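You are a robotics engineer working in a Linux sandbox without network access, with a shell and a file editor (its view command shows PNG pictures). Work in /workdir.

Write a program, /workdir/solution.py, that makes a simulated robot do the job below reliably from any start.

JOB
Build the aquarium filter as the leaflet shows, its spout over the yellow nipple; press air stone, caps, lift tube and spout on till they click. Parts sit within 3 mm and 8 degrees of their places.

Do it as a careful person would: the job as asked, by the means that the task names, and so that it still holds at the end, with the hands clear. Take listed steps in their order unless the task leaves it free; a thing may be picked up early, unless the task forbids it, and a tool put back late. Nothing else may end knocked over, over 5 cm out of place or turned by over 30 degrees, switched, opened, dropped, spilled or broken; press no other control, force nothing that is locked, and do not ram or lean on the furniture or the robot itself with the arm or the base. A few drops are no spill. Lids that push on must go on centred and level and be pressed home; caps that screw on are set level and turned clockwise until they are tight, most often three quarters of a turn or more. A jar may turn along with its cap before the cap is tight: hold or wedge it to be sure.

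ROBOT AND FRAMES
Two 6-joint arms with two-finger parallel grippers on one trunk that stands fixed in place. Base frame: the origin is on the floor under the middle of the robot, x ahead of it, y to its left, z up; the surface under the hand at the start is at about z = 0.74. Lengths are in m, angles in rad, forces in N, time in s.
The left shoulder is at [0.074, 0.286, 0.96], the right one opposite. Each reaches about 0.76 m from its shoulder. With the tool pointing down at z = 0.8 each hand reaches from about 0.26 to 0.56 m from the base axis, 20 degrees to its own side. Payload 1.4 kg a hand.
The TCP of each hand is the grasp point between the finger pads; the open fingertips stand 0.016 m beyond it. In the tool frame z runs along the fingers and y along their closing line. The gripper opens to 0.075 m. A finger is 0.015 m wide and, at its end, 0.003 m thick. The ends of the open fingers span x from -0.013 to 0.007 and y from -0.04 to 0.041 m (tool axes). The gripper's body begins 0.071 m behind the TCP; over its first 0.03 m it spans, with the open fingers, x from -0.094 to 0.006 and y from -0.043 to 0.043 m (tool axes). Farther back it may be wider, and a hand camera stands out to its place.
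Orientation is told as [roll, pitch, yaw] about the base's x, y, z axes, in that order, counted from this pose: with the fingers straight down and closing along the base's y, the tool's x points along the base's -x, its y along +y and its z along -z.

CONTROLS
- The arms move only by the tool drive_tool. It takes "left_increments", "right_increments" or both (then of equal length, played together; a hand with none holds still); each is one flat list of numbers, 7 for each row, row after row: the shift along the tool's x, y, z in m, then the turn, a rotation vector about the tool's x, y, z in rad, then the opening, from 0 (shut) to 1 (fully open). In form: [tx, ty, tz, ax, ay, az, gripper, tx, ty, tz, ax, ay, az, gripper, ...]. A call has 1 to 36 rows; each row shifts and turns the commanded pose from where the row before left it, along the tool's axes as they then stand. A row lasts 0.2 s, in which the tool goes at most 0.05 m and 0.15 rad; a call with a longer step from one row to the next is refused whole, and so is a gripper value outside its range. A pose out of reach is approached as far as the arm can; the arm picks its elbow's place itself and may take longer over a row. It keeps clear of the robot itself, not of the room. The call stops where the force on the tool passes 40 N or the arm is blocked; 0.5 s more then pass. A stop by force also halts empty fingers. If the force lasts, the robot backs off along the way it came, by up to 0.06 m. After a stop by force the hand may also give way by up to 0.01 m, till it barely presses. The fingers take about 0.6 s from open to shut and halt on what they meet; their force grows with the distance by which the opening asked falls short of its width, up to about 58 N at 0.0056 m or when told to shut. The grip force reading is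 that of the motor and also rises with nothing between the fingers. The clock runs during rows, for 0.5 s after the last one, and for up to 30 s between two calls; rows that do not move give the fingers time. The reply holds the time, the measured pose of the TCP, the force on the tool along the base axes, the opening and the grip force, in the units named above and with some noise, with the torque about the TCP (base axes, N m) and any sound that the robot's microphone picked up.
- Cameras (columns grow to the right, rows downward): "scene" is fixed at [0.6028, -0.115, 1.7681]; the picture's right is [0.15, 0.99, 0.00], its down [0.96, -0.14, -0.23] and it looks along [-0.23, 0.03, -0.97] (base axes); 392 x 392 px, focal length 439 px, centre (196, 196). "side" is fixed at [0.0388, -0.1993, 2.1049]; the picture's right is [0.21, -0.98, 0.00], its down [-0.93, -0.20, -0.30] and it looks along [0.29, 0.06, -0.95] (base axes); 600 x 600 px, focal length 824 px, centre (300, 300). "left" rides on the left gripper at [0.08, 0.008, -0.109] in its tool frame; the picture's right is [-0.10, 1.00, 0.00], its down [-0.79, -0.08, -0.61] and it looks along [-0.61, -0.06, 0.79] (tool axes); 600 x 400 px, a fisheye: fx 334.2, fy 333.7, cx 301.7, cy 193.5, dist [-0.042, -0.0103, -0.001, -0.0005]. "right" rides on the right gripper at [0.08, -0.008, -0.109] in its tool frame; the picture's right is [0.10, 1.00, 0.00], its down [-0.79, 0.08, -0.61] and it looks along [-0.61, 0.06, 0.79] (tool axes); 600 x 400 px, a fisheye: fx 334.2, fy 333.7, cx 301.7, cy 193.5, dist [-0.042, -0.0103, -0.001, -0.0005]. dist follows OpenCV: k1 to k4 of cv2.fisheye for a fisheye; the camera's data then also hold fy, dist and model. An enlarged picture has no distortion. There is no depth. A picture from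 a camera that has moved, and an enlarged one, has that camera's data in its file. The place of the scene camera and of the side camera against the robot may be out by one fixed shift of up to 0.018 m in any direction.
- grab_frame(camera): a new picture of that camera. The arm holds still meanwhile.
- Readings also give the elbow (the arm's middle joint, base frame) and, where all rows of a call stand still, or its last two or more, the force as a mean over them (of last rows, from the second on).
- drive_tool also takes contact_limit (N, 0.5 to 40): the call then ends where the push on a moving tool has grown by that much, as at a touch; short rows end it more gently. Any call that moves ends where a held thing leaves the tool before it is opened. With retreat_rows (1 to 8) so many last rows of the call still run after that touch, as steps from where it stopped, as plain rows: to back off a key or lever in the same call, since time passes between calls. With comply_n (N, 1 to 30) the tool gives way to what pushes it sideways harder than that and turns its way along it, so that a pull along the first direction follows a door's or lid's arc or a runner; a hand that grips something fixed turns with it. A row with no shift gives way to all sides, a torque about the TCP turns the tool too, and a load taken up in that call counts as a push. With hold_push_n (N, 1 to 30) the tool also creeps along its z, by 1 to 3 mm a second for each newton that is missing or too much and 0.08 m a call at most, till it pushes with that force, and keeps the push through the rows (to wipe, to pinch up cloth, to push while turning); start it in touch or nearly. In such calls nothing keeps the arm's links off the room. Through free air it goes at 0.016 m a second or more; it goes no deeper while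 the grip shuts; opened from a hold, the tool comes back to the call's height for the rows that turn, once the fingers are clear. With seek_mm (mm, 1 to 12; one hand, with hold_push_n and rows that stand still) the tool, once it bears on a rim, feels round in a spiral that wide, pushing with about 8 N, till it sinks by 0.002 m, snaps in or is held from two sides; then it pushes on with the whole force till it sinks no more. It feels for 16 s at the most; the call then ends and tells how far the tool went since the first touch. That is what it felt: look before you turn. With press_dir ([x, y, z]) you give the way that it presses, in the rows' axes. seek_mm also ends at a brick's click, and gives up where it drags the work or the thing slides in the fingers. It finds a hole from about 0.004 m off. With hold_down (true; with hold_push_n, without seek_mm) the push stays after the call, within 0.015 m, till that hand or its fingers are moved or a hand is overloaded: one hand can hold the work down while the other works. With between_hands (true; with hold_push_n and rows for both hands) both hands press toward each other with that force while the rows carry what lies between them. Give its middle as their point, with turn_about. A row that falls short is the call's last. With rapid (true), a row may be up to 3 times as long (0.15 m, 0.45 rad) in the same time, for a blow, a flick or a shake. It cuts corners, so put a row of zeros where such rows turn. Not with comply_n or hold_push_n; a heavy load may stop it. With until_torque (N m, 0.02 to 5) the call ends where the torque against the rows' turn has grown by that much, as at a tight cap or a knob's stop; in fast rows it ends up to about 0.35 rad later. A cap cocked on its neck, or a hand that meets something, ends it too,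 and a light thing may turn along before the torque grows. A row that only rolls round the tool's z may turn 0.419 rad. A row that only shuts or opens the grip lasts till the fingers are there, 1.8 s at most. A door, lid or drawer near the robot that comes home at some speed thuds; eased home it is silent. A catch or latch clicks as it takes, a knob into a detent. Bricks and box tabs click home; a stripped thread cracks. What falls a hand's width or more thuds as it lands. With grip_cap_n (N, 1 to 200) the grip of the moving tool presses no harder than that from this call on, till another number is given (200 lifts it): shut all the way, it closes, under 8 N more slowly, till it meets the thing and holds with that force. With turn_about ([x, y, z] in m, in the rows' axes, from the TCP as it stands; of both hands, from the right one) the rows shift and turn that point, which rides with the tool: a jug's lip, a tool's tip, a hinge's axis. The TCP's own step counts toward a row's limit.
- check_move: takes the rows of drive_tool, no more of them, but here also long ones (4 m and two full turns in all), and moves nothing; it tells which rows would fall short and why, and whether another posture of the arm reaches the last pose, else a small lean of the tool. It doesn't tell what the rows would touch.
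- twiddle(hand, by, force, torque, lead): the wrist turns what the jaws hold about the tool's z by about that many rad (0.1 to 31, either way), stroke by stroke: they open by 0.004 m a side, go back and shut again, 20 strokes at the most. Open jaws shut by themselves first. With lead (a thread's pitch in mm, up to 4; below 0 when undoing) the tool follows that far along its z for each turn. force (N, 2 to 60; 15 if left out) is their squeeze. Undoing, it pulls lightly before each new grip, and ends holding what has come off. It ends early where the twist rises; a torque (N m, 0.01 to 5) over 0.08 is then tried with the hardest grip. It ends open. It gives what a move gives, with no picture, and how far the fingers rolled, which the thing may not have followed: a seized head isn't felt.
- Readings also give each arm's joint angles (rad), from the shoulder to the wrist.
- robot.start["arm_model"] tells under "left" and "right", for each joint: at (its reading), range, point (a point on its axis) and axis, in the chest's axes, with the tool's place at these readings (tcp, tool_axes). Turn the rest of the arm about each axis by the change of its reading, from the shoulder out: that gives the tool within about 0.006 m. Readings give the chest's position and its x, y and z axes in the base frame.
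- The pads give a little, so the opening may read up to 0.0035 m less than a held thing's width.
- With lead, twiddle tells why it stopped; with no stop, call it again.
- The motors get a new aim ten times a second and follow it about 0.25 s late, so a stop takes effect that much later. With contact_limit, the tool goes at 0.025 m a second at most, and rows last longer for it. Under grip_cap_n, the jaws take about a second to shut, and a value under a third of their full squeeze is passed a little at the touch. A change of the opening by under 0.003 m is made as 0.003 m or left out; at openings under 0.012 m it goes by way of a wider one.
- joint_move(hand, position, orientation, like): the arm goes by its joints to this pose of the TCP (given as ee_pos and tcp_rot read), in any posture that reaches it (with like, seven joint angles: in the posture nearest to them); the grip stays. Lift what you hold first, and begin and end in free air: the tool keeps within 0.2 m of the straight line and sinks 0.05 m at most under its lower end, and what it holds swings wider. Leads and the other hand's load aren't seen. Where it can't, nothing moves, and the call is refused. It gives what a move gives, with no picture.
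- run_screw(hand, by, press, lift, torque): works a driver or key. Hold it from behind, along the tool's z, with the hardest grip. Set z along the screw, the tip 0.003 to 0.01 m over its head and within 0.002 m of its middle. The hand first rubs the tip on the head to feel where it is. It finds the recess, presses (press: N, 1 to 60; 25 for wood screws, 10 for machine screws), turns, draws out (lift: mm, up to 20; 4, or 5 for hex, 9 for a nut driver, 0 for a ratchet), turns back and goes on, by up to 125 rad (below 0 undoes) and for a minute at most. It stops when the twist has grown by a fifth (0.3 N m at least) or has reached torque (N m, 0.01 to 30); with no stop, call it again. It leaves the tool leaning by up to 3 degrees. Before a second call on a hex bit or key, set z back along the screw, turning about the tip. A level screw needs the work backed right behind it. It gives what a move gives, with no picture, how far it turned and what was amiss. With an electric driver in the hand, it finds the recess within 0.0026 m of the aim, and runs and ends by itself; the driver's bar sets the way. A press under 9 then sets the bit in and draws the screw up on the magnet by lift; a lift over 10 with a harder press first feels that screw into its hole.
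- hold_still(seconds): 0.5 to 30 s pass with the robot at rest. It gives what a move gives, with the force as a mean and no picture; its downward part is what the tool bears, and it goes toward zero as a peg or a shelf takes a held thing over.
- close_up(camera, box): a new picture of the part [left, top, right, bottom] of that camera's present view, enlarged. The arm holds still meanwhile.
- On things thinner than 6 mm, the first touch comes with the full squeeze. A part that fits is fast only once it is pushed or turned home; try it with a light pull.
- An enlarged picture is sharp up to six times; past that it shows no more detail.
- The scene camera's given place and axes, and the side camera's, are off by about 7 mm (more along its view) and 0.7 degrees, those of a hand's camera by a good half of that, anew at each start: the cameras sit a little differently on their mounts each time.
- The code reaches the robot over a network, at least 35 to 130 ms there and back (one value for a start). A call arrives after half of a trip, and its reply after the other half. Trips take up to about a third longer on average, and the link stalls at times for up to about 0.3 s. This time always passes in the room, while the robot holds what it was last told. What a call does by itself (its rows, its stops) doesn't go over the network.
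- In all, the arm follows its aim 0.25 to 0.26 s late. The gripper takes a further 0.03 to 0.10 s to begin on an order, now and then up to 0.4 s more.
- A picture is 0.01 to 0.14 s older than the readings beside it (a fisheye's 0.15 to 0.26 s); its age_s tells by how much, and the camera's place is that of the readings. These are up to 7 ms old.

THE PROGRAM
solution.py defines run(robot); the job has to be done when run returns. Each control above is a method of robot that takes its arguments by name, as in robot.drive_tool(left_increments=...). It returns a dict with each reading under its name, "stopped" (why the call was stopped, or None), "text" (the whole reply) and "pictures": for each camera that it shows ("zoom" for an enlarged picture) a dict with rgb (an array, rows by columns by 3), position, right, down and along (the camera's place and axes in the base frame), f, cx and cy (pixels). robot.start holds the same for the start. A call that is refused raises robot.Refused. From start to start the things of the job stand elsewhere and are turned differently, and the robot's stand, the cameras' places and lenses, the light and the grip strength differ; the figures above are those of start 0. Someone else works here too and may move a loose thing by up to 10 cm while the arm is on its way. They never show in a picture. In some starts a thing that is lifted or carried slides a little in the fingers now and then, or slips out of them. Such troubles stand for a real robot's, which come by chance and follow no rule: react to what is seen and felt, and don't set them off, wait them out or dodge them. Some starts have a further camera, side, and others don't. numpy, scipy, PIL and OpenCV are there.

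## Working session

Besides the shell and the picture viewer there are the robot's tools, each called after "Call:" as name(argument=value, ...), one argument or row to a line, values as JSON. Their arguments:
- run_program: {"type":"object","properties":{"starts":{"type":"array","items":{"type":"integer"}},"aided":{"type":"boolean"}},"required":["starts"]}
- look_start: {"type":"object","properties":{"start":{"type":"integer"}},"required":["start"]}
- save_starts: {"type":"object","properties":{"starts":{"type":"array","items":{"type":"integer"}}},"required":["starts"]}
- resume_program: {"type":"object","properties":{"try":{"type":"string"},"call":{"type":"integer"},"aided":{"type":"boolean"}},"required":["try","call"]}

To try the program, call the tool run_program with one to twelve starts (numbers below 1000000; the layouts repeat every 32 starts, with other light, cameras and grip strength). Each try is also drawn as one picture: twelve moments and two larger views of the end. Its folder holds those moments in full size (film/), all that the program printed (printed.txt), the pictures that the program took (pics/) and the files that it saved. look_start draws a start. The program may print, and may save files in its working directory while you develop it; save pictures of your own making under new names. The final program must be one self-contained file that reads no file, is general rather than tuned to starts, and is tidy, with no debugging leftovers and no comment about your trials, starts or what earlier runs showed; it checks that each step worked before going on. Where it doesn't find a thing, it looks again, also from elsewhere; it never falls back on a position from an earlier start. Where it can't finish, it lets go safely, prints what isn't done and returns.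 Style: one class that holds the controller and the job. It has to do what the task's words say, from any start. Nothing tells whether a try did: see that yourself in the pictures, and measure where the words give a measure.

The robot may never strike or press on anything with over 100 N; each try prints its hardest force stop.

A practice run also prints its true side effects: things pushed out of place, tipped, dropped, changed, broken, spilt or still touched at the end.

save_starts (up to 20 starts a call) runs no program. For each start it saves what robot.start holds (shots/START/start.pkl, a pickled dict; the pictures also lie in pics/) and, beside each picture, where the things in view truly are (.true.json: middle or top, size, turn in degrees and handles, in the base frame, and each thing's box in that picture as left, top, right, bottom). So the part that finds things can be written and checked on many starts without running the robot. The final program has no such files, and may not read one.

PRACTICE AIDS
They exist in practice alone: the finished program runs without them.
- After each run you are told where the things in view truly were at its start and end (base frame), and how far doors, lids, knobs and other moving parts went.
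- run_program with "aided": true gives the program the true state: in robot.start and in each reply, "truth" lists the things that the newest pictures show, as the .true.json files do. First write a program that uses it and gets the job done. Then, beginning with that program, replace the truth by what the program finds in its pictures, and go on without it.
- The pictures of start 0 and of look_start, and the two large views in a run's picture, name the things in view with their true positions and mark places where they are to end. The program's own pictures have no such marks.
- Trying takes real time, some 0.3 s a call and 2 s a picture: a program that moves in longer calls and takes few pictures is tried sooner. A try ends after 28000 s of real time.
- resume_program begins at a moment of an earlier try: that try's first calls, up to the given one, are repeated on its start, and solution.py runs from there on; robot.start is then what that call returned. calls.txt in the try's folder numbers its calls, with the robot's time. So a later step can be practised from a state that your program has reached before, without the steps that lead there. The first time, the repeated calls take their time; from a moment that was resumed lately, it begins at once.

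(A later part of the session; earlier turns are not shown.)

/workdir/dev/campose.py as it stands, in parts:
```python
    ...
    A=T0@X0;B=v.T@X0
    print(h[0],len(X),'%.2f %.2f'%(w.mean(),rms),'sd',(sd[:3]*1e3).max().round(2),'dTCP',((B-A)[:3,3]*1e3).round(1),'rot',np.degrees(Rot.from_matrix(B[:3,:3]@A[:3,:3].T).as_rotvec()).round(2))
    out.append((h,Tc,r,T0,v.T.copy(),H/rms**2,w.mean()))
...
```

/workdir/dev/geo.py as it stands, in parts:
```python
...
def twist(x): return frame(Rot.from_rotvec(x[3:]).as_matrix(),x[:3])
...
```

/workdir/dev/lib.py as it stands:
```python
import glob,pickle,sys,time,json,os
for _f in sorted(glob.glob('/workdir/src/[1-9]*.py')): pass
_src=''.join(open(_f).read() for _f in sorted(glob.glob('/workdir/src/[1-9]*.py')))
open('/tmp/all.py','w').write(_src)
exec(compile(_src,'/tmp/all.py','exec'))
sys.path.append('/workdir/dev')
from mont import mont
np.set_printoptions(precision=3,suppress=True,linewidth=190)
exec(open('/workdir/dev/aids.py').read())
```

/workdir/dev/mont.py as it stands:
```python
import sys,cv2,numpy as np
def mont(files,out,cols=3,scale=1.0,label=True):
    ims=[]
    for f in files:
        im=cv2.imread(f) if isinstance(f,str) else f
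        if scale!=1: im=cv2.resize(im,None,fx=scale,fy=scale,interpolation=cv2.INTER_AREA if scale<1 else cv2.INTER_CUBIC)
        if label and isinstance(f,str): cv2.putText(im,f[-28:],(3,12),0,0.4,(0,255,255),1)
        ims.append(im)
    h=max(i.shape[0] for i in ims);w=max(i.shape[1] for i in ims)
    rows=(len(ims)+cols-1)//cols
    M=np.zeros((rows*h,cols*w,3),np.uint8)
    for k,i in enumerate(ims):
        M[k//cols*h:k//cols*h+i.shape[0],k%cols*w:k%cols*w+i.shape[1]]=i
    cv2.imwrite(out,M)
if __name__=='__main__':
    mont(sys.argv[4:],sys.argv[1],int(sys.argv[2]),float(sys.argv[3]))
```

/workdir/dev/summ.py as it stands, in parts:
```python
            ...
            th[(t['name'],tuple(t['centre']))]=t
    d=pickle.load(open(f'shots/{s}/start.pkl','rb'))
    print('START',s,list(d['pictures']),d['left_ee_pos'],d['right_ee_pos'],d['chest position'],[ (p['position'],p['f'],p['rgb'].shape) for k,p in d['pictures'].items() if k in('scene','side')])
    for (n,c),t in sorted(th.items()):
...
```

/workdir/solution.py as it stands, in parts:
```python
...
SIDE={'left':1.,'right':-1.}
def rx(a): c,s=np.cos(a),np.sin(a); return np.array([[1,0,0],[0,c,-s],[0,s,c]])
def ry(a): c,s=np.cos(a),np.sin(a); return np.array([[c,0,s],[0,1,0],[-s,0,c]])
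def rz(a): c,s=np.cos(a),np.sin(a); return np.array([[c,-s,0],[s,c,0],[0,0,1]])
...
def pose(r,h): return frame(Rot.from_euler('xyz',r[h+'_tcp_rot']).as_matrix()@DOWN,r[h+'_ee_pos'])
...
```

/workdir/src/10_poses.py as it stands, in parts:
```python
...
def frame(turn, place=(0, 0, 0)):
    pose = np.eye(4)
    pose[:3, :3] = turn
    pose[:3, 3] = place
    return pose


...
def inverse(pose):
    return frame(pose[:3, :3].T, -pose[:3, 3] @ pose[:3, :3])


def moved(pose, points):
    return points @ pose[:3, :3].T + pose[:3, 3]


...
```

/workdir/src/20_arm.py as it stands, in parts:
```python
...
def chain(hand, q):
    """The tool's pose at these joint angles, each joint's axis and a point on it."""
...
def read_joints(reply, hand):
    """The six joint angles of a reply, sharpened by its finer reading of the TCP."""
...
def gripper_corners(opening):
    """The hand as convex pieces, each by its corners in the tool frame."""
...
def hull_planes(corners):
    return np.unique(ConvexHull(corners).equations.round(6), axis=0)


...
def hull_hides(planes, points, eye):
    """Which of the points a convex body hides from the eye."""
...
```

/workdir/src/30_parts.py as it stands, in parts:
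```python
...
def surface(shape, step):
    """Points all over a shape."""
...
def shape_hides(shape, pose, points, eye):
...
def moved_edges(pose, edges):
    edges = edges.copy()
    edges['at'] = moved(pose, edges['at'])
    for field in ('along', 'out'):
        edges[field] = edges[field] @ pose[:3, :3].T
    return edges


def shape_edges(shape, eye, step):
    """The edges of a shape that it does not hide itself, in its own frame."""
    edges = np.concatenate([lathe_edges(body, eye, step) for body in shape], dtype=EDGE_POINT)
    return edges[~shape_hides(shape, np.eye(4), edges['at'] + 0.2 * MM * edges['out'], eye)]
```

View /tmp/m.png

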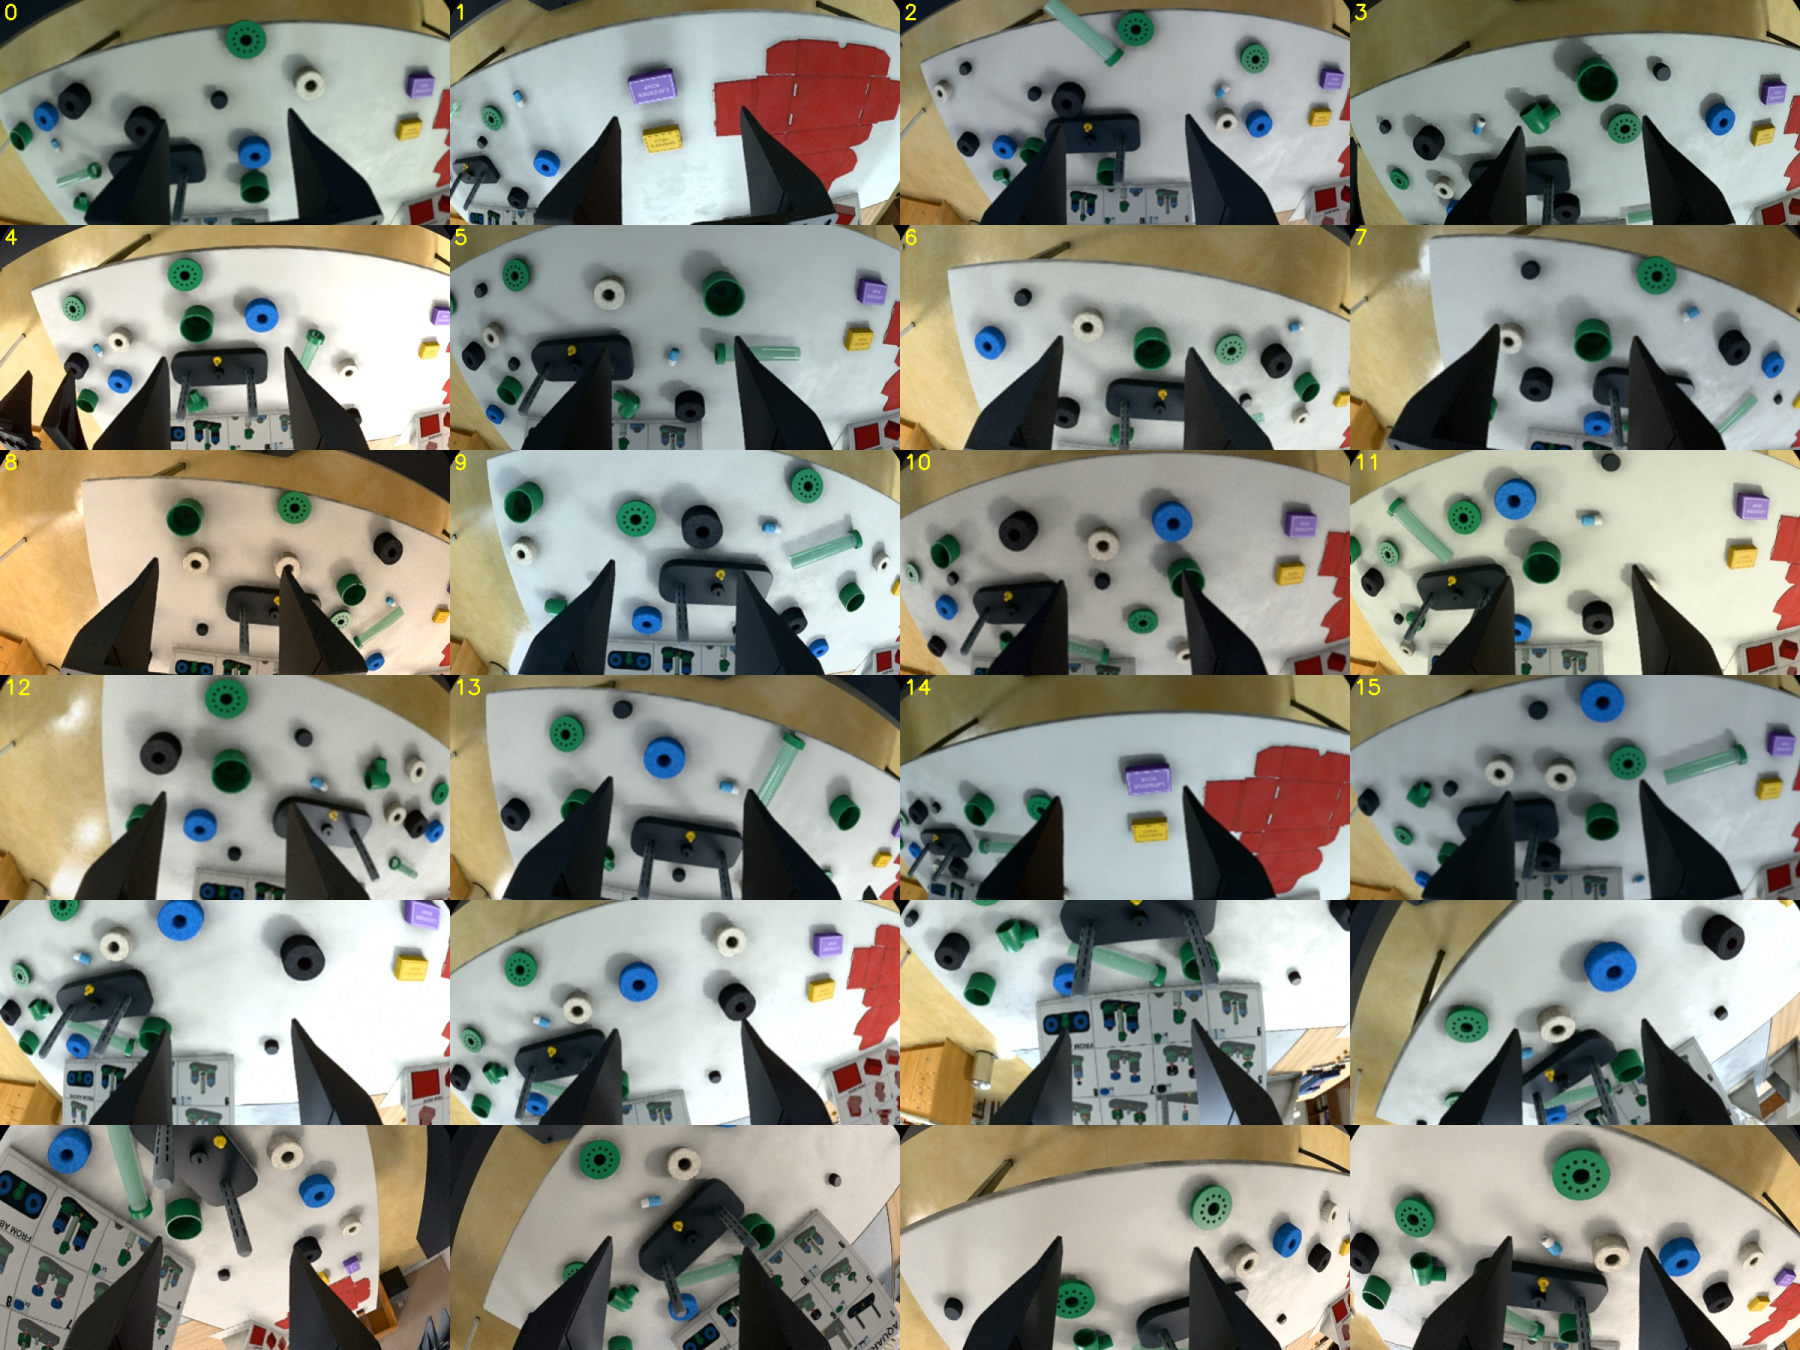

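```bash
cd /workdir; cat > src/40_vision.py <<'EOF'
# ---------------------------------------------------------------- pictures

def make_view(picture):
    u, _, v = np.linalg.svd(np.column_stack([picture['right'], picture['down'], picture['along']]))
    return Record(rgb=np.float32(picture['rgb']), pose=frame(u @ v, picture['position']),
                  focal=np.array([picture['f'], picture.get('fy', picture['f'])], float),
                  centre=np.array([picture['cx'], picture['cy']]) - 0.5, lens=picture.get('dist'))


def bent(lens, angle):
    s = angle * angle
    return angle * (1 + s * (lens[0] + s * (lens[1] + s * (lens[2] + s * lens[3]))))


def project(view, points):
    """Pixels of points that are given in the camera's frame."""
    if view.lens is None:
        return points[..., :2] / np.maximum(points[..., 2:], MM) * view.focal + view.centre
    radius = norm(points[..., :2], axis=-1, keepdims=True) + 1e-12
    angle = np.minimum(np.arctan2(radius, points[..., 2:]), 1.5)
    return points[..., :2] * bent(view.lens, angle) / radius * view.focal + view.centre


def pixels_of(view, points):
    return project(view, moved(inverse(view.pose), points))


def ground_point(view, pixels, height):
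    """Where the rays of pixels come down to a height over the table."""
    flat = (pixels - view.centre) / view.focal
    radius = norm(flat, axis=-1, keepdims=True) + 1e-12
    angles = np.linspace(0, 1.5, 200)
    angle = (np.arctan(radius) if view.lens is None
             else np.interp(radius, bent(view.lens, angles), angles))
    ray = np.concatenate([flat / radius * np.sin(angle), np.cos(angle)], -1) @ view.pose[:3, :3].T
    drop = np.minimum(ray[..., 2:], -0.01)
    return view.pose[:3, 3] + ray * (TABLE + height - view.pose[2, 3]) / drop


def in_picture(view, pixels, margin=4):
    size = np.array(view.rgb.shape[1::-1])
    return ((pixels > margin) & (pixels < size - 1 - margin)).all(-1)


def sample(image, pixels):
    return cv2.remap(image, np.float32(pixels), None, cv2.INTER_LINEAR,
                     borderMode=cv2.BORDER_REPLICATE)


def edge_lines(view, seen, edges):
    """Pixels and outward normals of edge points, for their part's pose in the camera's frame."""
    points = moved(seen, edges['at'])
    pixels = project(view, points)
    along, out = (project(view, points + 1e-4 * edges[field] @ seen[:3, :3].T) - pixels
                  for field in ('along', 'out'))
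    normals = along[:, ::-1] * (1, -1) / (norm(along, axis=1)[:, None] + 1e-12)
    return pixels, normals * np.where((normals * out).sum(1) < 0, -1, 1)[:, None]


def cross_sections(image, pixels, normals, reach):
    """The colours along each normal, from -reach to reach pixels."""
    lines = pixels[:, None] + np.arange(-reach, reach + 1.0)[:, None] * normals[:, None]
    aside = (normals[:, ::-1] * (1.2, -1.2))[:, None]
    return (sample(image, lines - aside) + sample(image, lines) + sample(image, lines + aside)) / 3


EOF
cat > dev/aids.py <<'EOF'
NAMES={'green media cup':'cup','ceramic filter ring':'ring','green cup lid':'lid','coarse black sponge':'black sponge','fine blue sponge':'blue sponge','black end cap':'cap','blue air stone':'air stone','clear lift tube':'lift tube','green outlet spout':'spout','weighted filter base':'base'}
def tposes(t):
    kind=NAMES[t['name']];y=np.radians(t['yaw']);tl=np.radians(t['tilt']);out=[]
    Rs=[np.eye(3)] if not tl else [ry(tl),ry(-tl)] if kind!='spout' else [rx(a*tl)@rz(c+b) for a in(1,-1) for c in(1.57,-1.57) for b in(.175,-.175)]
    for R in Rs:
        R=rz(y)@R@rz({'spout':-np.pi/2,'base':np.pi/2}.get(kind,0))
        if kind=='spout' and R[2,0]<-0.01: continue
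        T=frame(R,np.array(t['centre'])-R@[-0.0098 if kind=='spout' else 0,0,t['size'][2]/2])
        if not tl: T[2,3]=.74
        out.append(T)
    return kind,out
def shot_truth(s):
    T={}
    for f in glob.glob(f'/workdir/shots/{s}/pics/*.true.json'):
        for t in json.load(open(f))['things']: T[t['name'],tuple(t['centre'])]=t
    return [t for t in T.values() if t['name'] in NAMES]
def draw(v,items,scale=1,gain=1):
    im=cv2.resize((v.rgb[...,::-1]*gain).clip(0,255).astype(np.uint8),None,fx=scale,fy=scale,interpolation=cv2.INTER_CUBIC)
    for kind,T in items:
        M=inverse(v.pose)@T;cam=inverse(M)[:3,3]
        if M[2,3]<.01: continue
        X=shape_edges(SHAPES[kind],cam,norm(cam)/v.focal[0]*6/scale);uv,n=edge_lines(v,M,X)
        for p,s in zip((uv+.5)*scale-.5,X['outline']):
            if abs(p).max()<5000: cv2.circle(im,(int(round(p[0])),int(round(p[1]))),1,(0,0,255) if s else (0,255,255),-1)
    return im
EOF
cat > dev/col1.py <<'EOF'
exec(open('/workdir/dev/lib.py').read())
out=[];TR={}
def peaks(v,uv,n,L):
    pr=cross_sections(v.rgb,uv,n,L+1);g=norm(gaussian_filter1d(pr,.8,axis=1,order=1,mode='nearest'),axis=2)
    a,b,c=g[:,:-2],g[:,1:-1],g[:,2:];pk=(b>a)&(b>=c)
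    return np.arange(-L,L+1.)+np.where(pk,0.5*(a-c)/(a-2*b+c-1e-9),0),np.where(pk,b,0)
for s in range(32):
    st=pickle.load(open(f'shots/{s}/start.pkl','rb'));th=[tposes(t) for t in shot_truth(s)];votes=[np.zeros(len(Ts)) for k,Ts in th]
    for cam,p in st['pictures'].items():
        v=make_view(p);T0=v.pose.copy()
        def vis(P,me):
            C=v.pose[:3,3];hid=~in_picture(v,pixels_of(v,P))
            for h in SIDE:
                tool,ax,pts=chain(h,read_joints(st,h))
                if h==cam: tool=v.pose@inverse(T0)@tool
                for c in gripper_corners(.075)[:7 if h==cam else 99]: hid|=hull_hides(hull_planes(c)-[0,0,0,.005 if h==cam else .035],moved(inverse(tool),P),moved(inverse(tool),C))
                if h!=cam:
                    for a,b in((1,2),(2,3),(3,4)): hid|=hull_hides(hull_planes(np.array([q+np.array(d) for q in(pts[a],pts[b]) for d in itertools.product((-.06,.06),repeat=3)])),P,C)
            for j,(k,Ts) in enumerate(th):
                if j!=me: hid|=shape_hides(SHAPES[k],Ts[0],P,C)
            return ~hid
        E=[]
        for j,(k,Ts) in enumerate(th):
            if len(Ts)>1: continue
            c=moved(inverse(Ts[0]),v.pose[:3,3]);e=moved_edges(Ts[0],shape_edges(SHAPES[k],c,norm(c)/v.focal[0]*3));e=e[e['outline']];E.append(e[vis(e['at'],j)])
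        X=np.concatenate(E)
        if len(X)<80: continue
        b=cv2.GaussianBlur(v.rgb,(0,0),1.2);gx,gy=cv2.Sobel(b,-1,1,0)/8,cv2.Sobel(b,-1,0,1)/8
        gs=[np.pad(cv2.GaussianBlur(np.minimum(norm(gx*np.cos(a)+gy*np.sin(a),axis=2),20)-.7*np.minimum(norm(gx*np.sin(a)-gy*np.cos(a),axis=2),20),(0,0),1.5),100) for a in np.arange(8)*np.pi/8];best=None
        for roll in np.arange(-.09,.1,.03):
          for dz in(-.02,0,.02):
            v.pose=T0@frame(rz(roll),(0,0,dz));uv,n=edge_lines(v,inverse(v.pose),X);o=np.round(np.arctan2(n[:,1],n[:,0])/(np.pi/8)).astype(int)%8
            sc=sum(gs[k][y+60:y+141,x+60:x+141] for (x,y),k in zip(np.round(uv).astype(int),o))/len(X);k=np.array(np.unravel_index(sc.argmax(),sc.shape))-40
            if best is None or sc.max()>best[0]: best=(sc.max(),v.pose@twist([0,0,0,k[0]/v.focal[0],-k[1]/v.focal[0],0]))
        v.pose=best[1];tot=np.zeros(6);pr=np.array([.01]*3+[.03]*3)
        for sg in(6,6,4,4,4,3,3,2,2,2,1.5,1.5,1,1,1,1,1,1)[0 if cam in SIDE else 5:]:
            uv,n=edge_lines(v,inverse(v.pose),X);P=moved(inverse(v.pose),X['at'])
            d,g=peaks(v,uv,n,int(2*sg+2));w=(g*g/(g*g+100))**2*np.exp(-d*d/2/sg/sg);k=w.argmax(1);i=np.arange(len(k));d=d[i,k];w=w[i,k]
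            J=np.array([((project(v,P-e[:3]-np.cross(e[3:],P))-uv)*n).sum(1)/1e-5 for e in np.eye(6)*1e-5]).T
            H=J.T@(J*w[:,None])+np.diag(1/pr**2);x=np.linalg.solve(H,J.T@(w*d)-tot/pr**2);tot+=x;v.pose=v.pose@twist(x)
        rms=np.sqrt((w*d*d).sum()/w.sum());print(s,cam,len(X),'%.2f %.2f'%(w.mean(),rms),end=' | ')
        if w.mean()<.55: continue
        base=[Ts[0] for k,Ts in th if k=='base'][0]
        G=moved(base,np.array([(x,y,0.001) for x in np.arange(-.22,.14,.02) for y in np.arange(-.36,.4,.02)]));G=G[vis(G,-1)];white=np.median(sample(v.rgb,pixels_of(v,G)[None])[0],0)
        cols=[]
        for j,(k,Ts) in enumerate(th):
            for a,T in enumerate(Ts):
                c=moved(inverse(T),v.pose[:3,3]);e=moved_edges(T,shape_edges(SHAPES[k],c,norm(c)/v.focal[0]*2));e=e[e['outline']];e=e[vis(e['at'],j)]
                if len(e)<8: continue
                uv,n=edge_lines(v,inverse(v.pose),e);px=v.focal[0]/norm(c)*1e-3
                ins=sample(v.rgb,(uv-n*max(2,px*2))[None])[0]/white;ou=sample(v.rgb,(uv+n*max(2,px*2))[None])[0]/white
                cols.append((j,a,k,px,e['colour'],ins,ou))
                votes[j][a]+=((ins[:,1]-ins[:,0])/ins.sum(1))[(e['colour']==GREEN)|(e['colour']==SKY)].mean()*px if len(Ts)>1 and ((e['colour']==GREEN)|(e['colour']==SKY)).any() else 0
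        out.append((s,cam,v.pose,white,cols))
    TR[s]=[(k,Ts[vt.argmax()],vt.argmax()) for (k,Ts),vt in zip(th,votes)];print([vt.round(2).tolist() for vt in votes if len(vt)>1])
pickle.dump((out,TR),open('/tmp/col.pkl','wb'))
EOF
time python3 dev/col1.py | cut -c1-220 | head -40
```

```text
0 scene 499 0.75 0.42 | 0 right 663 0.73 0.38 | 0 left 601 0.64 0.57 | 0 side 389 0.58 0.34 | [[0.13, 0.35], [0.63, 0.03], [0.48, 0.67, 0.54, 0.48]]
1 scene 354 0.80 0.39 | Traceback (most recent call last):
  File "/workdir/dev/col1.py", line 43, in <module>
    base=[Ts[0] for k,Ts in th if k=='base'][0]
         ~~~~~~~~~~~~~~~~~~~~~~~~~~~~~~~~~~~^^^
IndexError: list index out of range

real	0m2.794s
user	0m2.710s
sys	0m0.208s
```

```bash
cd /workdir; python3 - <<'EOF'
import re
s=open('dev/aids.py').read()
s=s.replace("    return [t for t in T.values() if t['name'] in NAMES]","""    return fix_truth(T.values())
def fix_truth(L):
    L=list({(t['name'],tuple(t['centre'])):t for t in L}.values());out=[t for t in L if t['name'] in NAMES]
    if not any('base' in t['name'] for t in out):
        t=[t for t in L if 'soap' in t['name'] or 'seed' in t['name']][0]
        out.append(dict(name='weighted filter base',centre=[t['centre'][0]+(.13 if 'soap' in t['name'] else .03),t['centre'][1]-.515,.81],yaw=-90,tilt=0,size=[.19,.08,.139]))
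    return out""")
open('dev/aids.py','w').write(s)
EOF
time python3 dev/col1.py | cut -c1-220 | head -40
```

```text
0 scene 499 0.75 0.42 | 0 right 663 0.73 0.38 | 0 left 601 0.64 0.57 | 0 side 389 0.58 0.34 | [[0.13, 0.35], [0.63, 0.03], [0.48, 0.67, 0.54, 0.48]]
1 scene 516 0.74 0.40 | 1 right 588 0.76 0.45 | 1 left 300 0.77 0.43 | 1 side 848 0.75 0.39 | [[0.12, 0.27], [0.74, 0.07], [0.42, 0.66, 0.45, 0.51]]
2 scene 290 0.69 0.48 | 2 right 430 0.68 0.48 | 2 left 623 0.67 0.41 | 2 side 723 0.67 0.44 | [[0.1, 0.21], [0.53, -0.01], [0.36, 0.53, 0.36, 0.36]]
3 scene 510 0.79 0.41 | 3 right 465 0.73 0.44 | 3 left 499 0.66 0.42 | 3 side 772 0.74 0.40 | [[0.2, 0.41], [0.44, 0.03], [0.84, 1.15, 0.73, 0.99]]
4 scene 438 0.73 0.50 | 4 right 612 0.69 0.46 | 4 left 582 0.67 0.49 | 4 side 257 0.83 0.35 | [[0.08, 0.26], [0.47, 0.03], [0.4, 0.58, 0.45, 0.42]]
5 scene 409 0.71 0.38 | 5 right 465 0.71 0.44 | 5 left 728 0.67 0.46 | 5 side 299 0.82 0.29 | [[0.1, 0.28], [0.48, 0.05], [0.43, 0.47, 0.48, 0.37]]
6 scene 179 0.82 0.34 | 6 right 663 0.63 0.54 | 6 left 345 0.71 0.52 | 6 side 806 0.75 0.41 | [[0.23, 0.4], [0.48, 0.07], [0.42, 0.56, 0.37, 0.44]]
7 scene 519 0.74 0.46 | 7 right 527 0.67 0.54 | 7 left 472 0.70 0.54 | 7 side 358 0.80 0.38 | [[0.14, 0.31], [0.11, 0.04], [0.23, 0.33, 0.23, 0.27]]
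8 scene 439 0.72 0.44 | 8 right 552 0.64 0.52 | 8 left 480 0.69 0.46 | 8 side 704 0.70 0.47 | [[0.09, 0.22], [0.3, 0.05], [0.23, 0.35, 0.2, 0.29]]
9 scene 418 0.77 0.43 | 9 right 679 0.69 0.47 | 9 left 475 0.72 0.41 | 9 side 512 0.72 0.45 | [[0.13, 0.35], [0.51, 0.07], [0.39, 0.6, 0.25, 0.37]]
10 scene 521 0.77 0.39 | 10 right 692 0.62 0.46 | 10 left 749 0.64 0.56 | 10 side 196 0.82 0.32 | [[0.1, 0.2], [0.33, 0.06], [0.41, 0.58, 0.21, 0.4]]
11 scene 516 0.72 0.46 | 11 right 531 0.70 0.54 | 11 left 725 0.71 0.46 | 11 side 923 0.73 0.44 | [[0.09, 0.23], [0.72, 0.11], [0.34, 0.49, 0.33, 0.37]]
12 scene 423 0.72 0.43 | 12 right 768 0.65 0.57 | 12 left 449 0.71 0.49 | 12 side 604 0.81 0.34 | [[0.11, 0.31], [0.38, 0.09], [0.6, 0.78, 0.62, 0.65]]
13 scene 493 0.80 0.37 | 13 right 591 0.67 0.52 | 13 left 609 0.63 0.48 | 13 side 640 0.78 0.39 | [[0.31, 0.48], [0.74, 0.06], [0.39, 0.52, 0.38, 0.42]]
14 scene 439 0.67 0.40 | 14 right 314 0.72 0.46 | 14 left 424 0.60 0.58 | 14 side 613 0.67 0.47 | [[0.09, 0.27], [0.66, 0.03], [0.48, 0.54, 0.5, 0.46]]
15 scene 332 0.69 0.39 | 15 right 364 0.76 0.43 | 15 left 662 0.58 0.58 | 15 side 532 0.73 0.42 | [[0.08, 0.19], [0.17, 0.04], [0.5, 0.59, 0.48, 0.49]]
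16 scene 518 0.81 0.40 | 16 right 586 0.75 0.46 | 16 left 564 0.70 0.44 | 16 side 337 0.80 0.39 | [[0.13, 0.27], [0.51, 0.04], [0.44, 0.66, 0.45, 0.54]]
17 scene 98 0.87 0.25 | 17 right 461 0.72 0.44 | 17 left 605 0.73 0.48 | 17 side 826 0.74 0.46 | [[0.16, 0.41], [0.63, 0.14], [0.63, 0.87, 0.63, 0.67]]
18 scene 425 0.76 0.45 | 18 right 585 0.72 0.46 | 18 left 485 0.61 0.58 | 18 side 401 0.78 0.42 | [[0.07, 0.15], [0.47, 0.07], [0.43, 0.55, 0.44, 0.5]]
19 scene 465 0.75 0.45 | 19 right 533 0.73 0.42 | 19 left 647 0.70 0.49 | 19 side 215 0.69 0.36 | [[0.12, 0.13], [0.03, -0.0], [0.55, 0.78, 0.54, 0.62]]
20 scene 470 0.78 0.38 | 20 right 514 0.68 0.46 | 20 left 704 0.64 0.44 | 20 side 457 0.73 0.45 | [[0.16, 0.39], [0.0, 0.0], [0.45, 0.54, 0.46, 0.45]]
21 scene 453 0.78 0.39 | 21 right 534 0.73 0.44 | 21 left 728 0.65 0.53 | 21 side 600 0.68 0.50 | [[0.12, 0.29], [0.39, 0.11], [0.54, 0.77, 0.56, 0.7]]
22 scene 371 0.77 0.41 | 22 right 512 0.74 0.45 | 22 left 500 0.72 0.41 | 22 side 471 0.73 0.45 | [[0.11, 0.22], [0.47, 0.08], [0.47, 0.58, 0.4, 0.52]]
23 scene 479 0.78 0.43 | 23 right 436 0.75 0.41 | 23 left 675 0.70 0.48 | 23 side 329 0.75 0.49 | [[0.13, 0.26], [0.58, 0.08], [0.43, 0.96, 0.43, 0.51]]
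24 scene 511 0.71 0.46 | 24 right 375 0.76 0.40 | 24 left 654 0.63 0.48 | 24 side 396 0.76 0.40 | [[0.17, 0.38], [0.4, 0.02], [0.37, 0.5, 0.39, 0.42]]
25 scene 411 0.67 0.49 | 25 right 425 0.74 0.45 | 25 left 807 0.71 0.43 | 25 side 696 0.78 0.40 | [[0.12, 0.27], [0.42, 0.08], [0.58, 0.81, 0.59, 0.65]]
26 scene 466 0.72 0.38 | 26 right 338 0.77 0.46 | 26 left 429 0.68 0.54 | 26 side 749 0.69 0.46 | [[0.13, 0.15], [0.11, 0.0], [0.35, 0.47, 0.34, 0.38]]
27 scene 292 0.68 0.46 | 27 right 633 0.60 0.57 | 27 left 501 0.73 0.40 | 27 side 777 0.69 0.41 | [[0.08, 0.15], [0.09, 0.04]]
28 scene 371 0.69 0.39 | 28 right 670 0.64 0.43 | 28 left 398 0.72 0.41 | 28 side 769 0.70 0.44 | [[0.12, 0.27], [0.79, 0.09], [0.59, 0.89, 0.56, 0.72]]
29 scene 408 0.73 0.50 | 29 right 774 0.62 0.64 | 29 left 636 0.64 0.60 | 29 side 349 0.65 0.47 | [[0.08, 0.19], [0.14, 0.09], [0.56, 0.78, 0.55, 0.6]]
30 scene 476 0.73 0.44 | 30 right 693 0.64 0.52 | 30 left 516 0.71 0.42 | 30 side 259 0.76 0.37 | [[0.04, 0.14], [0.63, 0.06], [0.32, 0.4, 0.29, 0.37]]
31 scene 540 0.72 0.46 | 31 right 633 0.69 0.47 | 31 left 589 0.68 0.47 | 31 side 297 0.75 0.38 | [[0.21, 0.49], [0.99, 0.04], [0.78, 1.03, 0.73, 0.8]]
real	1m9.723s
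user	1m8.406s
sys	0m1.487s
```

```bash
cd /workdir; cat >> dev/aids.py <<'EOF'
def tpose(t):
    k,Ts=tposes(t);return k,Ts[0 if len(Ts)==1 or k=='lift tube' else 1]
EOF
cat > dev/col2.py <<'EOF'
exec(open('/workdir/dev/lib.py').read())
out,TR=pickle.load(open('/tmp/col.pkl','rb'))
C={c:[] for c in range(10)}
for s,cam,T,white,cols in out:
    for j,a,k,px,col,ins,ou in cols:
        if a!=TR[s][j][2] or px<.7: continue
        for c in set(col): C[c].append(ins[col==c])
        C[9].append(ou)
W=np.array([o[3] for o in out]);print(np.percentile(W.mean(1),[0,5,50,95,100]),np.percentile(np.log(W[:,2]/W[:,0]),[0,5,50,95,100]),np.percentile(np.log(W[:,1]/np.sqrt(W[:,0]*W[:,2])),[0,5,50,95,100]))
names='GREEN BLUE BLACK YELLOW CREAM SKY WHITE CLEAR GREY OUT'.split();ims=[]
for c in C:
    X=np.log(np.concatenate(C[c])+.1);a=X[:,1]-X[:,0];b=X[:,2]-X[:,1];l=np.concatenate(C[c]).max(1)
    print(names[c].ljust(7),len(X),'g-r',np.percentile(a,[2,10,50,90,98]).round(2),'b-g',np.percentile(b,[2,10,50,90,98]).round(2),'max',np.percentile(l,[2,10,50,90,98]).round(2))
    H=np.histogram2d(b,a,120,[[-1.2,1.2],[-.6,1.8]])[0];H2=np.histogram2d(l,a,120,[[0,1.5],[-.6,1.8]])[0];H=np.r_[H/H.max(),H2/H2.max()]
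    im=cv2.applyColorMap(cv2.resize((H**.4*255).astype(np.uint8),None,fx=2,fy=2),cv2.COLORMAP_HOT);im[120,:]=im[:,60]=im[400]=90;cv2.putText(im,names[c],(100,20),0,.6,(0,255,0));ims.append(im)
mont(ims,'/tmp/m.png',5)
EOF
python3 dev/col2.py
```

```text
[134.832 144.983 174.254 210.236 232.76 ] [-0.235 -0.096  0.021  0.098  0.184] [-0.     0.004  0.027  0.054  0.065]
GREEN   14844 g-r [0.22 0.4  0.77 1.07 1.26] b-g [-0.44 -0.38 -0.3  -0.18 -0.1 ] max [0.11 0.25 0.52 0.68 0.85]
BLUE    3760 g-r [0.48 0.66 0.85 1.08 1.21] b-g [0.44 0.47 0.51 0.55 0.64] max [0.26 0.4  0.89 1.05 1.11]
BLACK   9504 g-r [-0.02  0.02  0.11  0.23  0.31] b-g [-0.14 -0.05  0.04  0.12  0.17] max [0.02 0.05 0.18 0.34 0.54]
YELLOW  483 g-r [-0.21 -0.19 -0.17 -0.14 -0.12] b-g [-1.99 -1.8  -1.29 -0.81 -0.49] max [0.62 0.68 0.85 0.98 1.06]
CREAM   4033 g-r [-0.07 -0.04 -0.03 -0.01  0.03] b-g [-0.29 -0.13 -0.05 -0.03 -0.02] max [0.13 0.37 1.   1.15 1.23]
SKY     1031 g-r [0.03 0.24 0.48 0.71 0.89] b-g [0.01 0.14 0.22 0.25 0.27] max [0.39 0.57 0.93 1.11 1.19]
WHITE   990 g-r [-0.02 -0.01  0.01  0.04  0.37] b-g [-0.04 -0.01  0.01  0.03  0.18] max [0.3  0.56 0.97 1.21 1.29]
CLEAR   1980 g-r [0.   0.13 0.2  0.25 0.31] b-g [-0.14 -0.11 -0.08 -0.04  0.  ] max [0.65 0.71 0.8  0.93 1.09]
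GREY    2735 g-r [0.04 0.06 0.14 0.31 0.43] b-g [-0.03  0.    0.05  0.1   0.14] max [0.07 0.13 0.28 0.46 0.66]
OUT     39360 g-r [-0.02 -0.01  0.02  0.3   0.89] b-g [-0.44 -0.14 -0.    0.04  0.17] max [0.04 0.15 0.72 1.01 1.11]
```

View /tmp/m.png

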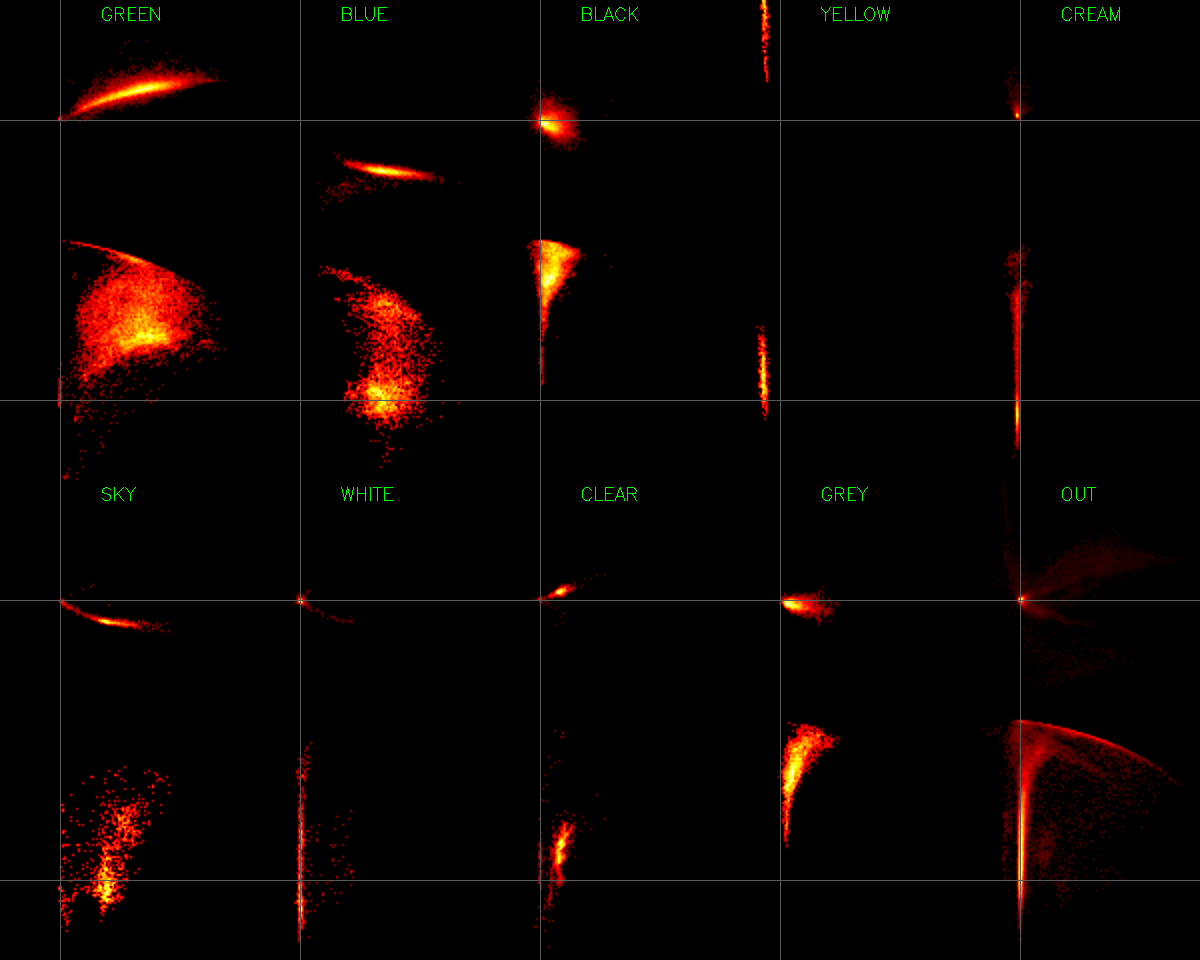

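```bash
cd /workdir; cat > dev/leaf.py <<'EOF'
exec(open('/workdir/dev/lib.py').read())
out,TR=pickle.load(open('/tmp/col.pkl','rb'))
from scipy.optimize import least_squares,minimize
def corners(x):
    x0,y0,z0,w,h,lean,yaw=x
    return moved(frame(rz(yaw)@ry(lean),(x0,y0,z0)),np.array([(0,w/2,h),(0,-w/2,h),(0,-w/2,0),(0,w/2,0)]))
def views(s):
    st=pickle.load(open(f'shots/{s}/start.pkl','rb'));V={}
    for o in out:
        if o[0]==s: v=make_view(st['pictures'][o[1]]);v.pose=o[2];V[o[1]]=v
    return V,[T for k,T,_ in TR[s] if k=='base'][0]
V,B=views(0)
o=least_squares(lambda x:np.r_[(pixels_of(V['side'],moved(B,corners(x)))-[(213,12),(484,63),(462,224),(209,176)]).ravel(),x[2]*1e3],[.16,0,0,.36,.27,.5,0]);print(o.x,o.cost)
ims=[]
for s in range(32):
    V,B=views(s);v=V['side' if s not in(21,23) else 'scene'];im=v.rgb[...,::-1].astype(np.uint8).copy();c=pixels_of(v,moved(B,corners(o.x)));cv2.polylines(im,[np.int32(c.round())],1,(0,0,255));m=c.mean(0)
    ims.append(cv2.getRectSubPix(im,(340,340),tuple(m)))
    L=[]
    for f in glob.glob(f'shots/{s}/pics/*.true.json'): L+=json.load(open(f))['things']
mont(ims,'/tmp/m.png',8,.7)
EOF
python3 dev/leaf.py
```

```text
[ 0.164 -0.011 -0.     0.451  0.278  0.797  0.027] 104.25440985196218
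```

View /tmp/m.png

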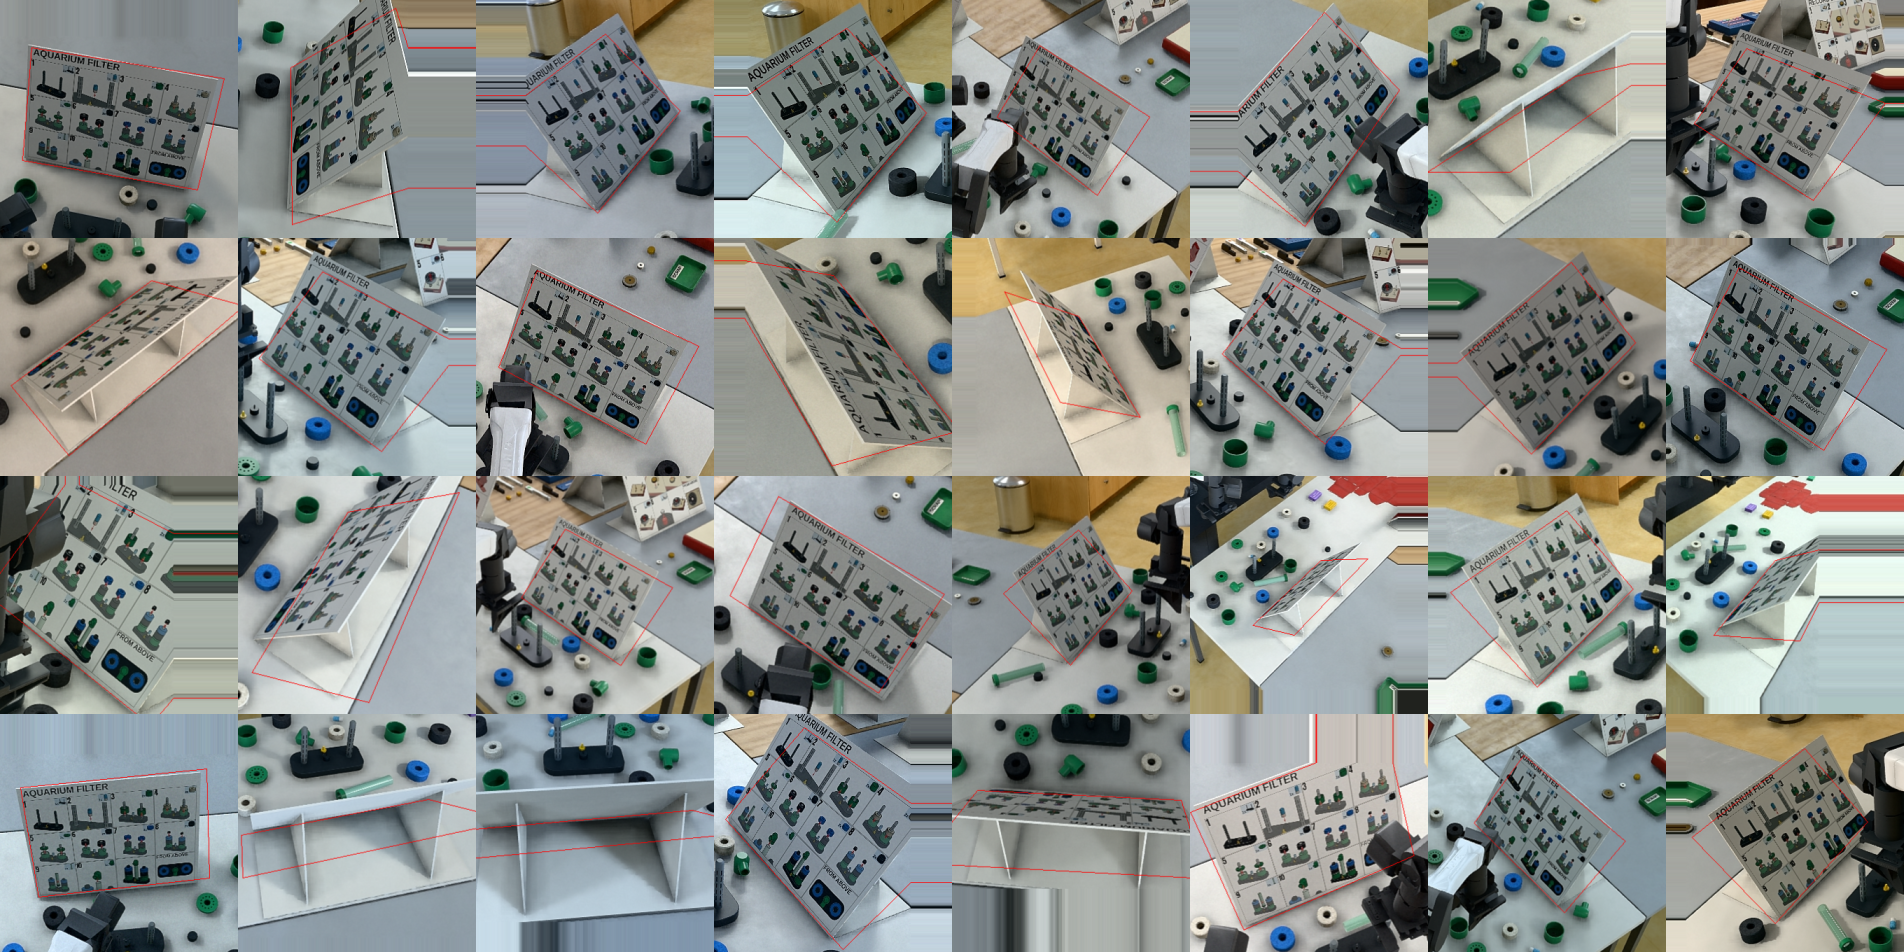

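```bash
cd /workdir; python3 - <<'EOF'
src=open('dev/leaf.py').read().split('V,B=views(0)')[0];exec(src)
V,B=views(0)
o=least_squares(lambda x:np.r_[(pixels_of(V['side'],moved(B,corners(x)))[[0,1,3]]-[(213,12),(484,63),(209,176)]).ravel(),x[2]*1e3,x[6]*1e3,x[1]*1e3],[.16,0,0,.36,.27,.5,0]);print(o.x,o.cost)
A=[]
for s in range(32):
    V,B=views(s)
    for c in('scene','side'):
        if c in V: A.append((V[c],B))
x=o.x
for sg in(5,2.5,1):
    G=[cv2.GaussianBlur(v.rgb,(0,0),sg) for v,B in A]
    def f(y):
        c=corners(y*.01+x);t=0
        for (v,B),g in zip(A,G):
            p=pixels_of(v,moved(B,c));d=np.roll(p,-1,0)-p;n=d[:,::-1]*(1,-1)/norm(d,axis=1)[:,None]*sg;P=p+d*np.linspace(0,1,20)[:,None,None]
            t+=np.minimum(norm(sample(g,P+n)-sample(g,P-n),axis=2),40).mean()
        return -t
    r=minimize(f,np.zeros(7),method='Nelder-Mead',options=dict(initial_simplex=np.r_[np.zeros((1,7)),np.diag([1,1,1,1,1,5,1])*.5],maxfev=700));x=x+r.x*.01;print(x,r.fun)
print(corners(x))
ims=[]
for s in range(16):
    V,B=views(s);v=V['side'];im=v.rgb[...,::-1].astype(np.uint8).copy();c=pixels_of(v,moved(B,corners(x)));cv2.polylines(im,[np.int32(c.round())],1,(0,0,255));m=c.mean(0)
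    ims.append(cv2.getRectSubPix(im,(340,340),tuple(m)))
mont(ims,'/tmp/m.png',8,.6)
for s in range(32):
    B=[T for k,T,_ in TR[s] if k=='base'][0];P=np.vstack([moved(inverse(B)@T,surface(SHAPES[k],.006)) for k,T,_ in TR[s]])
    print(s,P.min(0)[:2],P.max(0)[:2],'%.3f'%min(norm(np.maximum(abs(P[:,:2]-c)-[.03,.03],0),axis=1).min() for c in([-.13,.515],[-.03,.515])),end=';')
EOF
```

```text
[ 0.163 -0.001 -0.     0.416  0.309  0.491 -0.   ] 1.693172651717509
[ 0.148  0.002 -0.006  0.407  0.313  0.53  -0.008] -2024.571044921875
[ 0.15   0.001 -0.007  0.414  0.313  0.534 -0.005] -1803.1353759765625
[ 0.155 -0.    -0.005  0.418  0.312  0.524  0.001] -1385.2581787109375
[[ 0.311  0.209  0.265]
 [ 0.311 -0.209  0.265]
 [ 0.155 -0.209 -0.005]
 [ 0.155  0.209 -0.005]]
0 [-0.238 -0.335] [0.147 0.37 ] 0.158;1 [-0.195 -0.352] [0.239 0.362] 0.155;2 [-0.271 -0.348] [0.15  0.367] 0.118;3 [-0.196 -0.344] [0.209 0.403] 0.084;4 [-0.223 -0.38 ] [0.285 0.364] 0.191;5 [-0.198 -0.35 ] [0.186 0.374] 0.111;6 [-0.195 -0.331] [0.26  0.386] 0.102;7 [-0.238 -0.332] [0.204 0.397] 0.088;8 [-0.234 -0.322] [0.23  0.374] 0.153;9 [-0.219 -0.352] [0.215 0.385] 0.101;10 [-0.168 -0.345] [0.17  0.339] 0.156;11 [-0.196 -0.293] [0.195 0.344] 0.143;12 [-0.198 -0.339] [0.126 0.381] 0.133;13 [-0.226 -0.354] [0.293 0.361] 0.132;14 [-0.169 -0.347] [0.26  0.357] 0.129;15 [-0.219 -0.354] [0.219 0.416] 0.069;16 [-0.213 -0.323] [0.139 0.324] 0.161;17 [-0.207 -0.333] [0.237 0.373] 0.112;18 [-0.19  -0.315] [0.271 0.397] 0.088;19 [-0.229 -0.341] [0.217 0.351] 0.143;20 [-0.239 -0.344] [0.319 0.42 ] 0.078;21 [-0.207 -0.34 ] [0.154 0.348] 0.137;22 [-0.186 -0.354] [0.21  0.381] 0.104;23 [-0.196 -0.34 ] [0.158 0.388] 0.101;24 [-0.229 -0.355] [0.217 0.412] 0.073;25 [-0.217 -0.347] [0.169 0.369] 0.116;26 [-0.232 -0.34 ] [0.187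 0.404] 0.081;27 [-0.209 -0.345] [0.254 0.347] 0.158;28 [-0.198 -0.332] [0.187 0.391] 0.095;29 [-0.196 -0.299] [0.219 0.405] 0.119;30 [-0.195 -0.344] [0.241 0.331] 0.167;31 [-0.215 -0.336] [0.207 0.362] 0.130;
```

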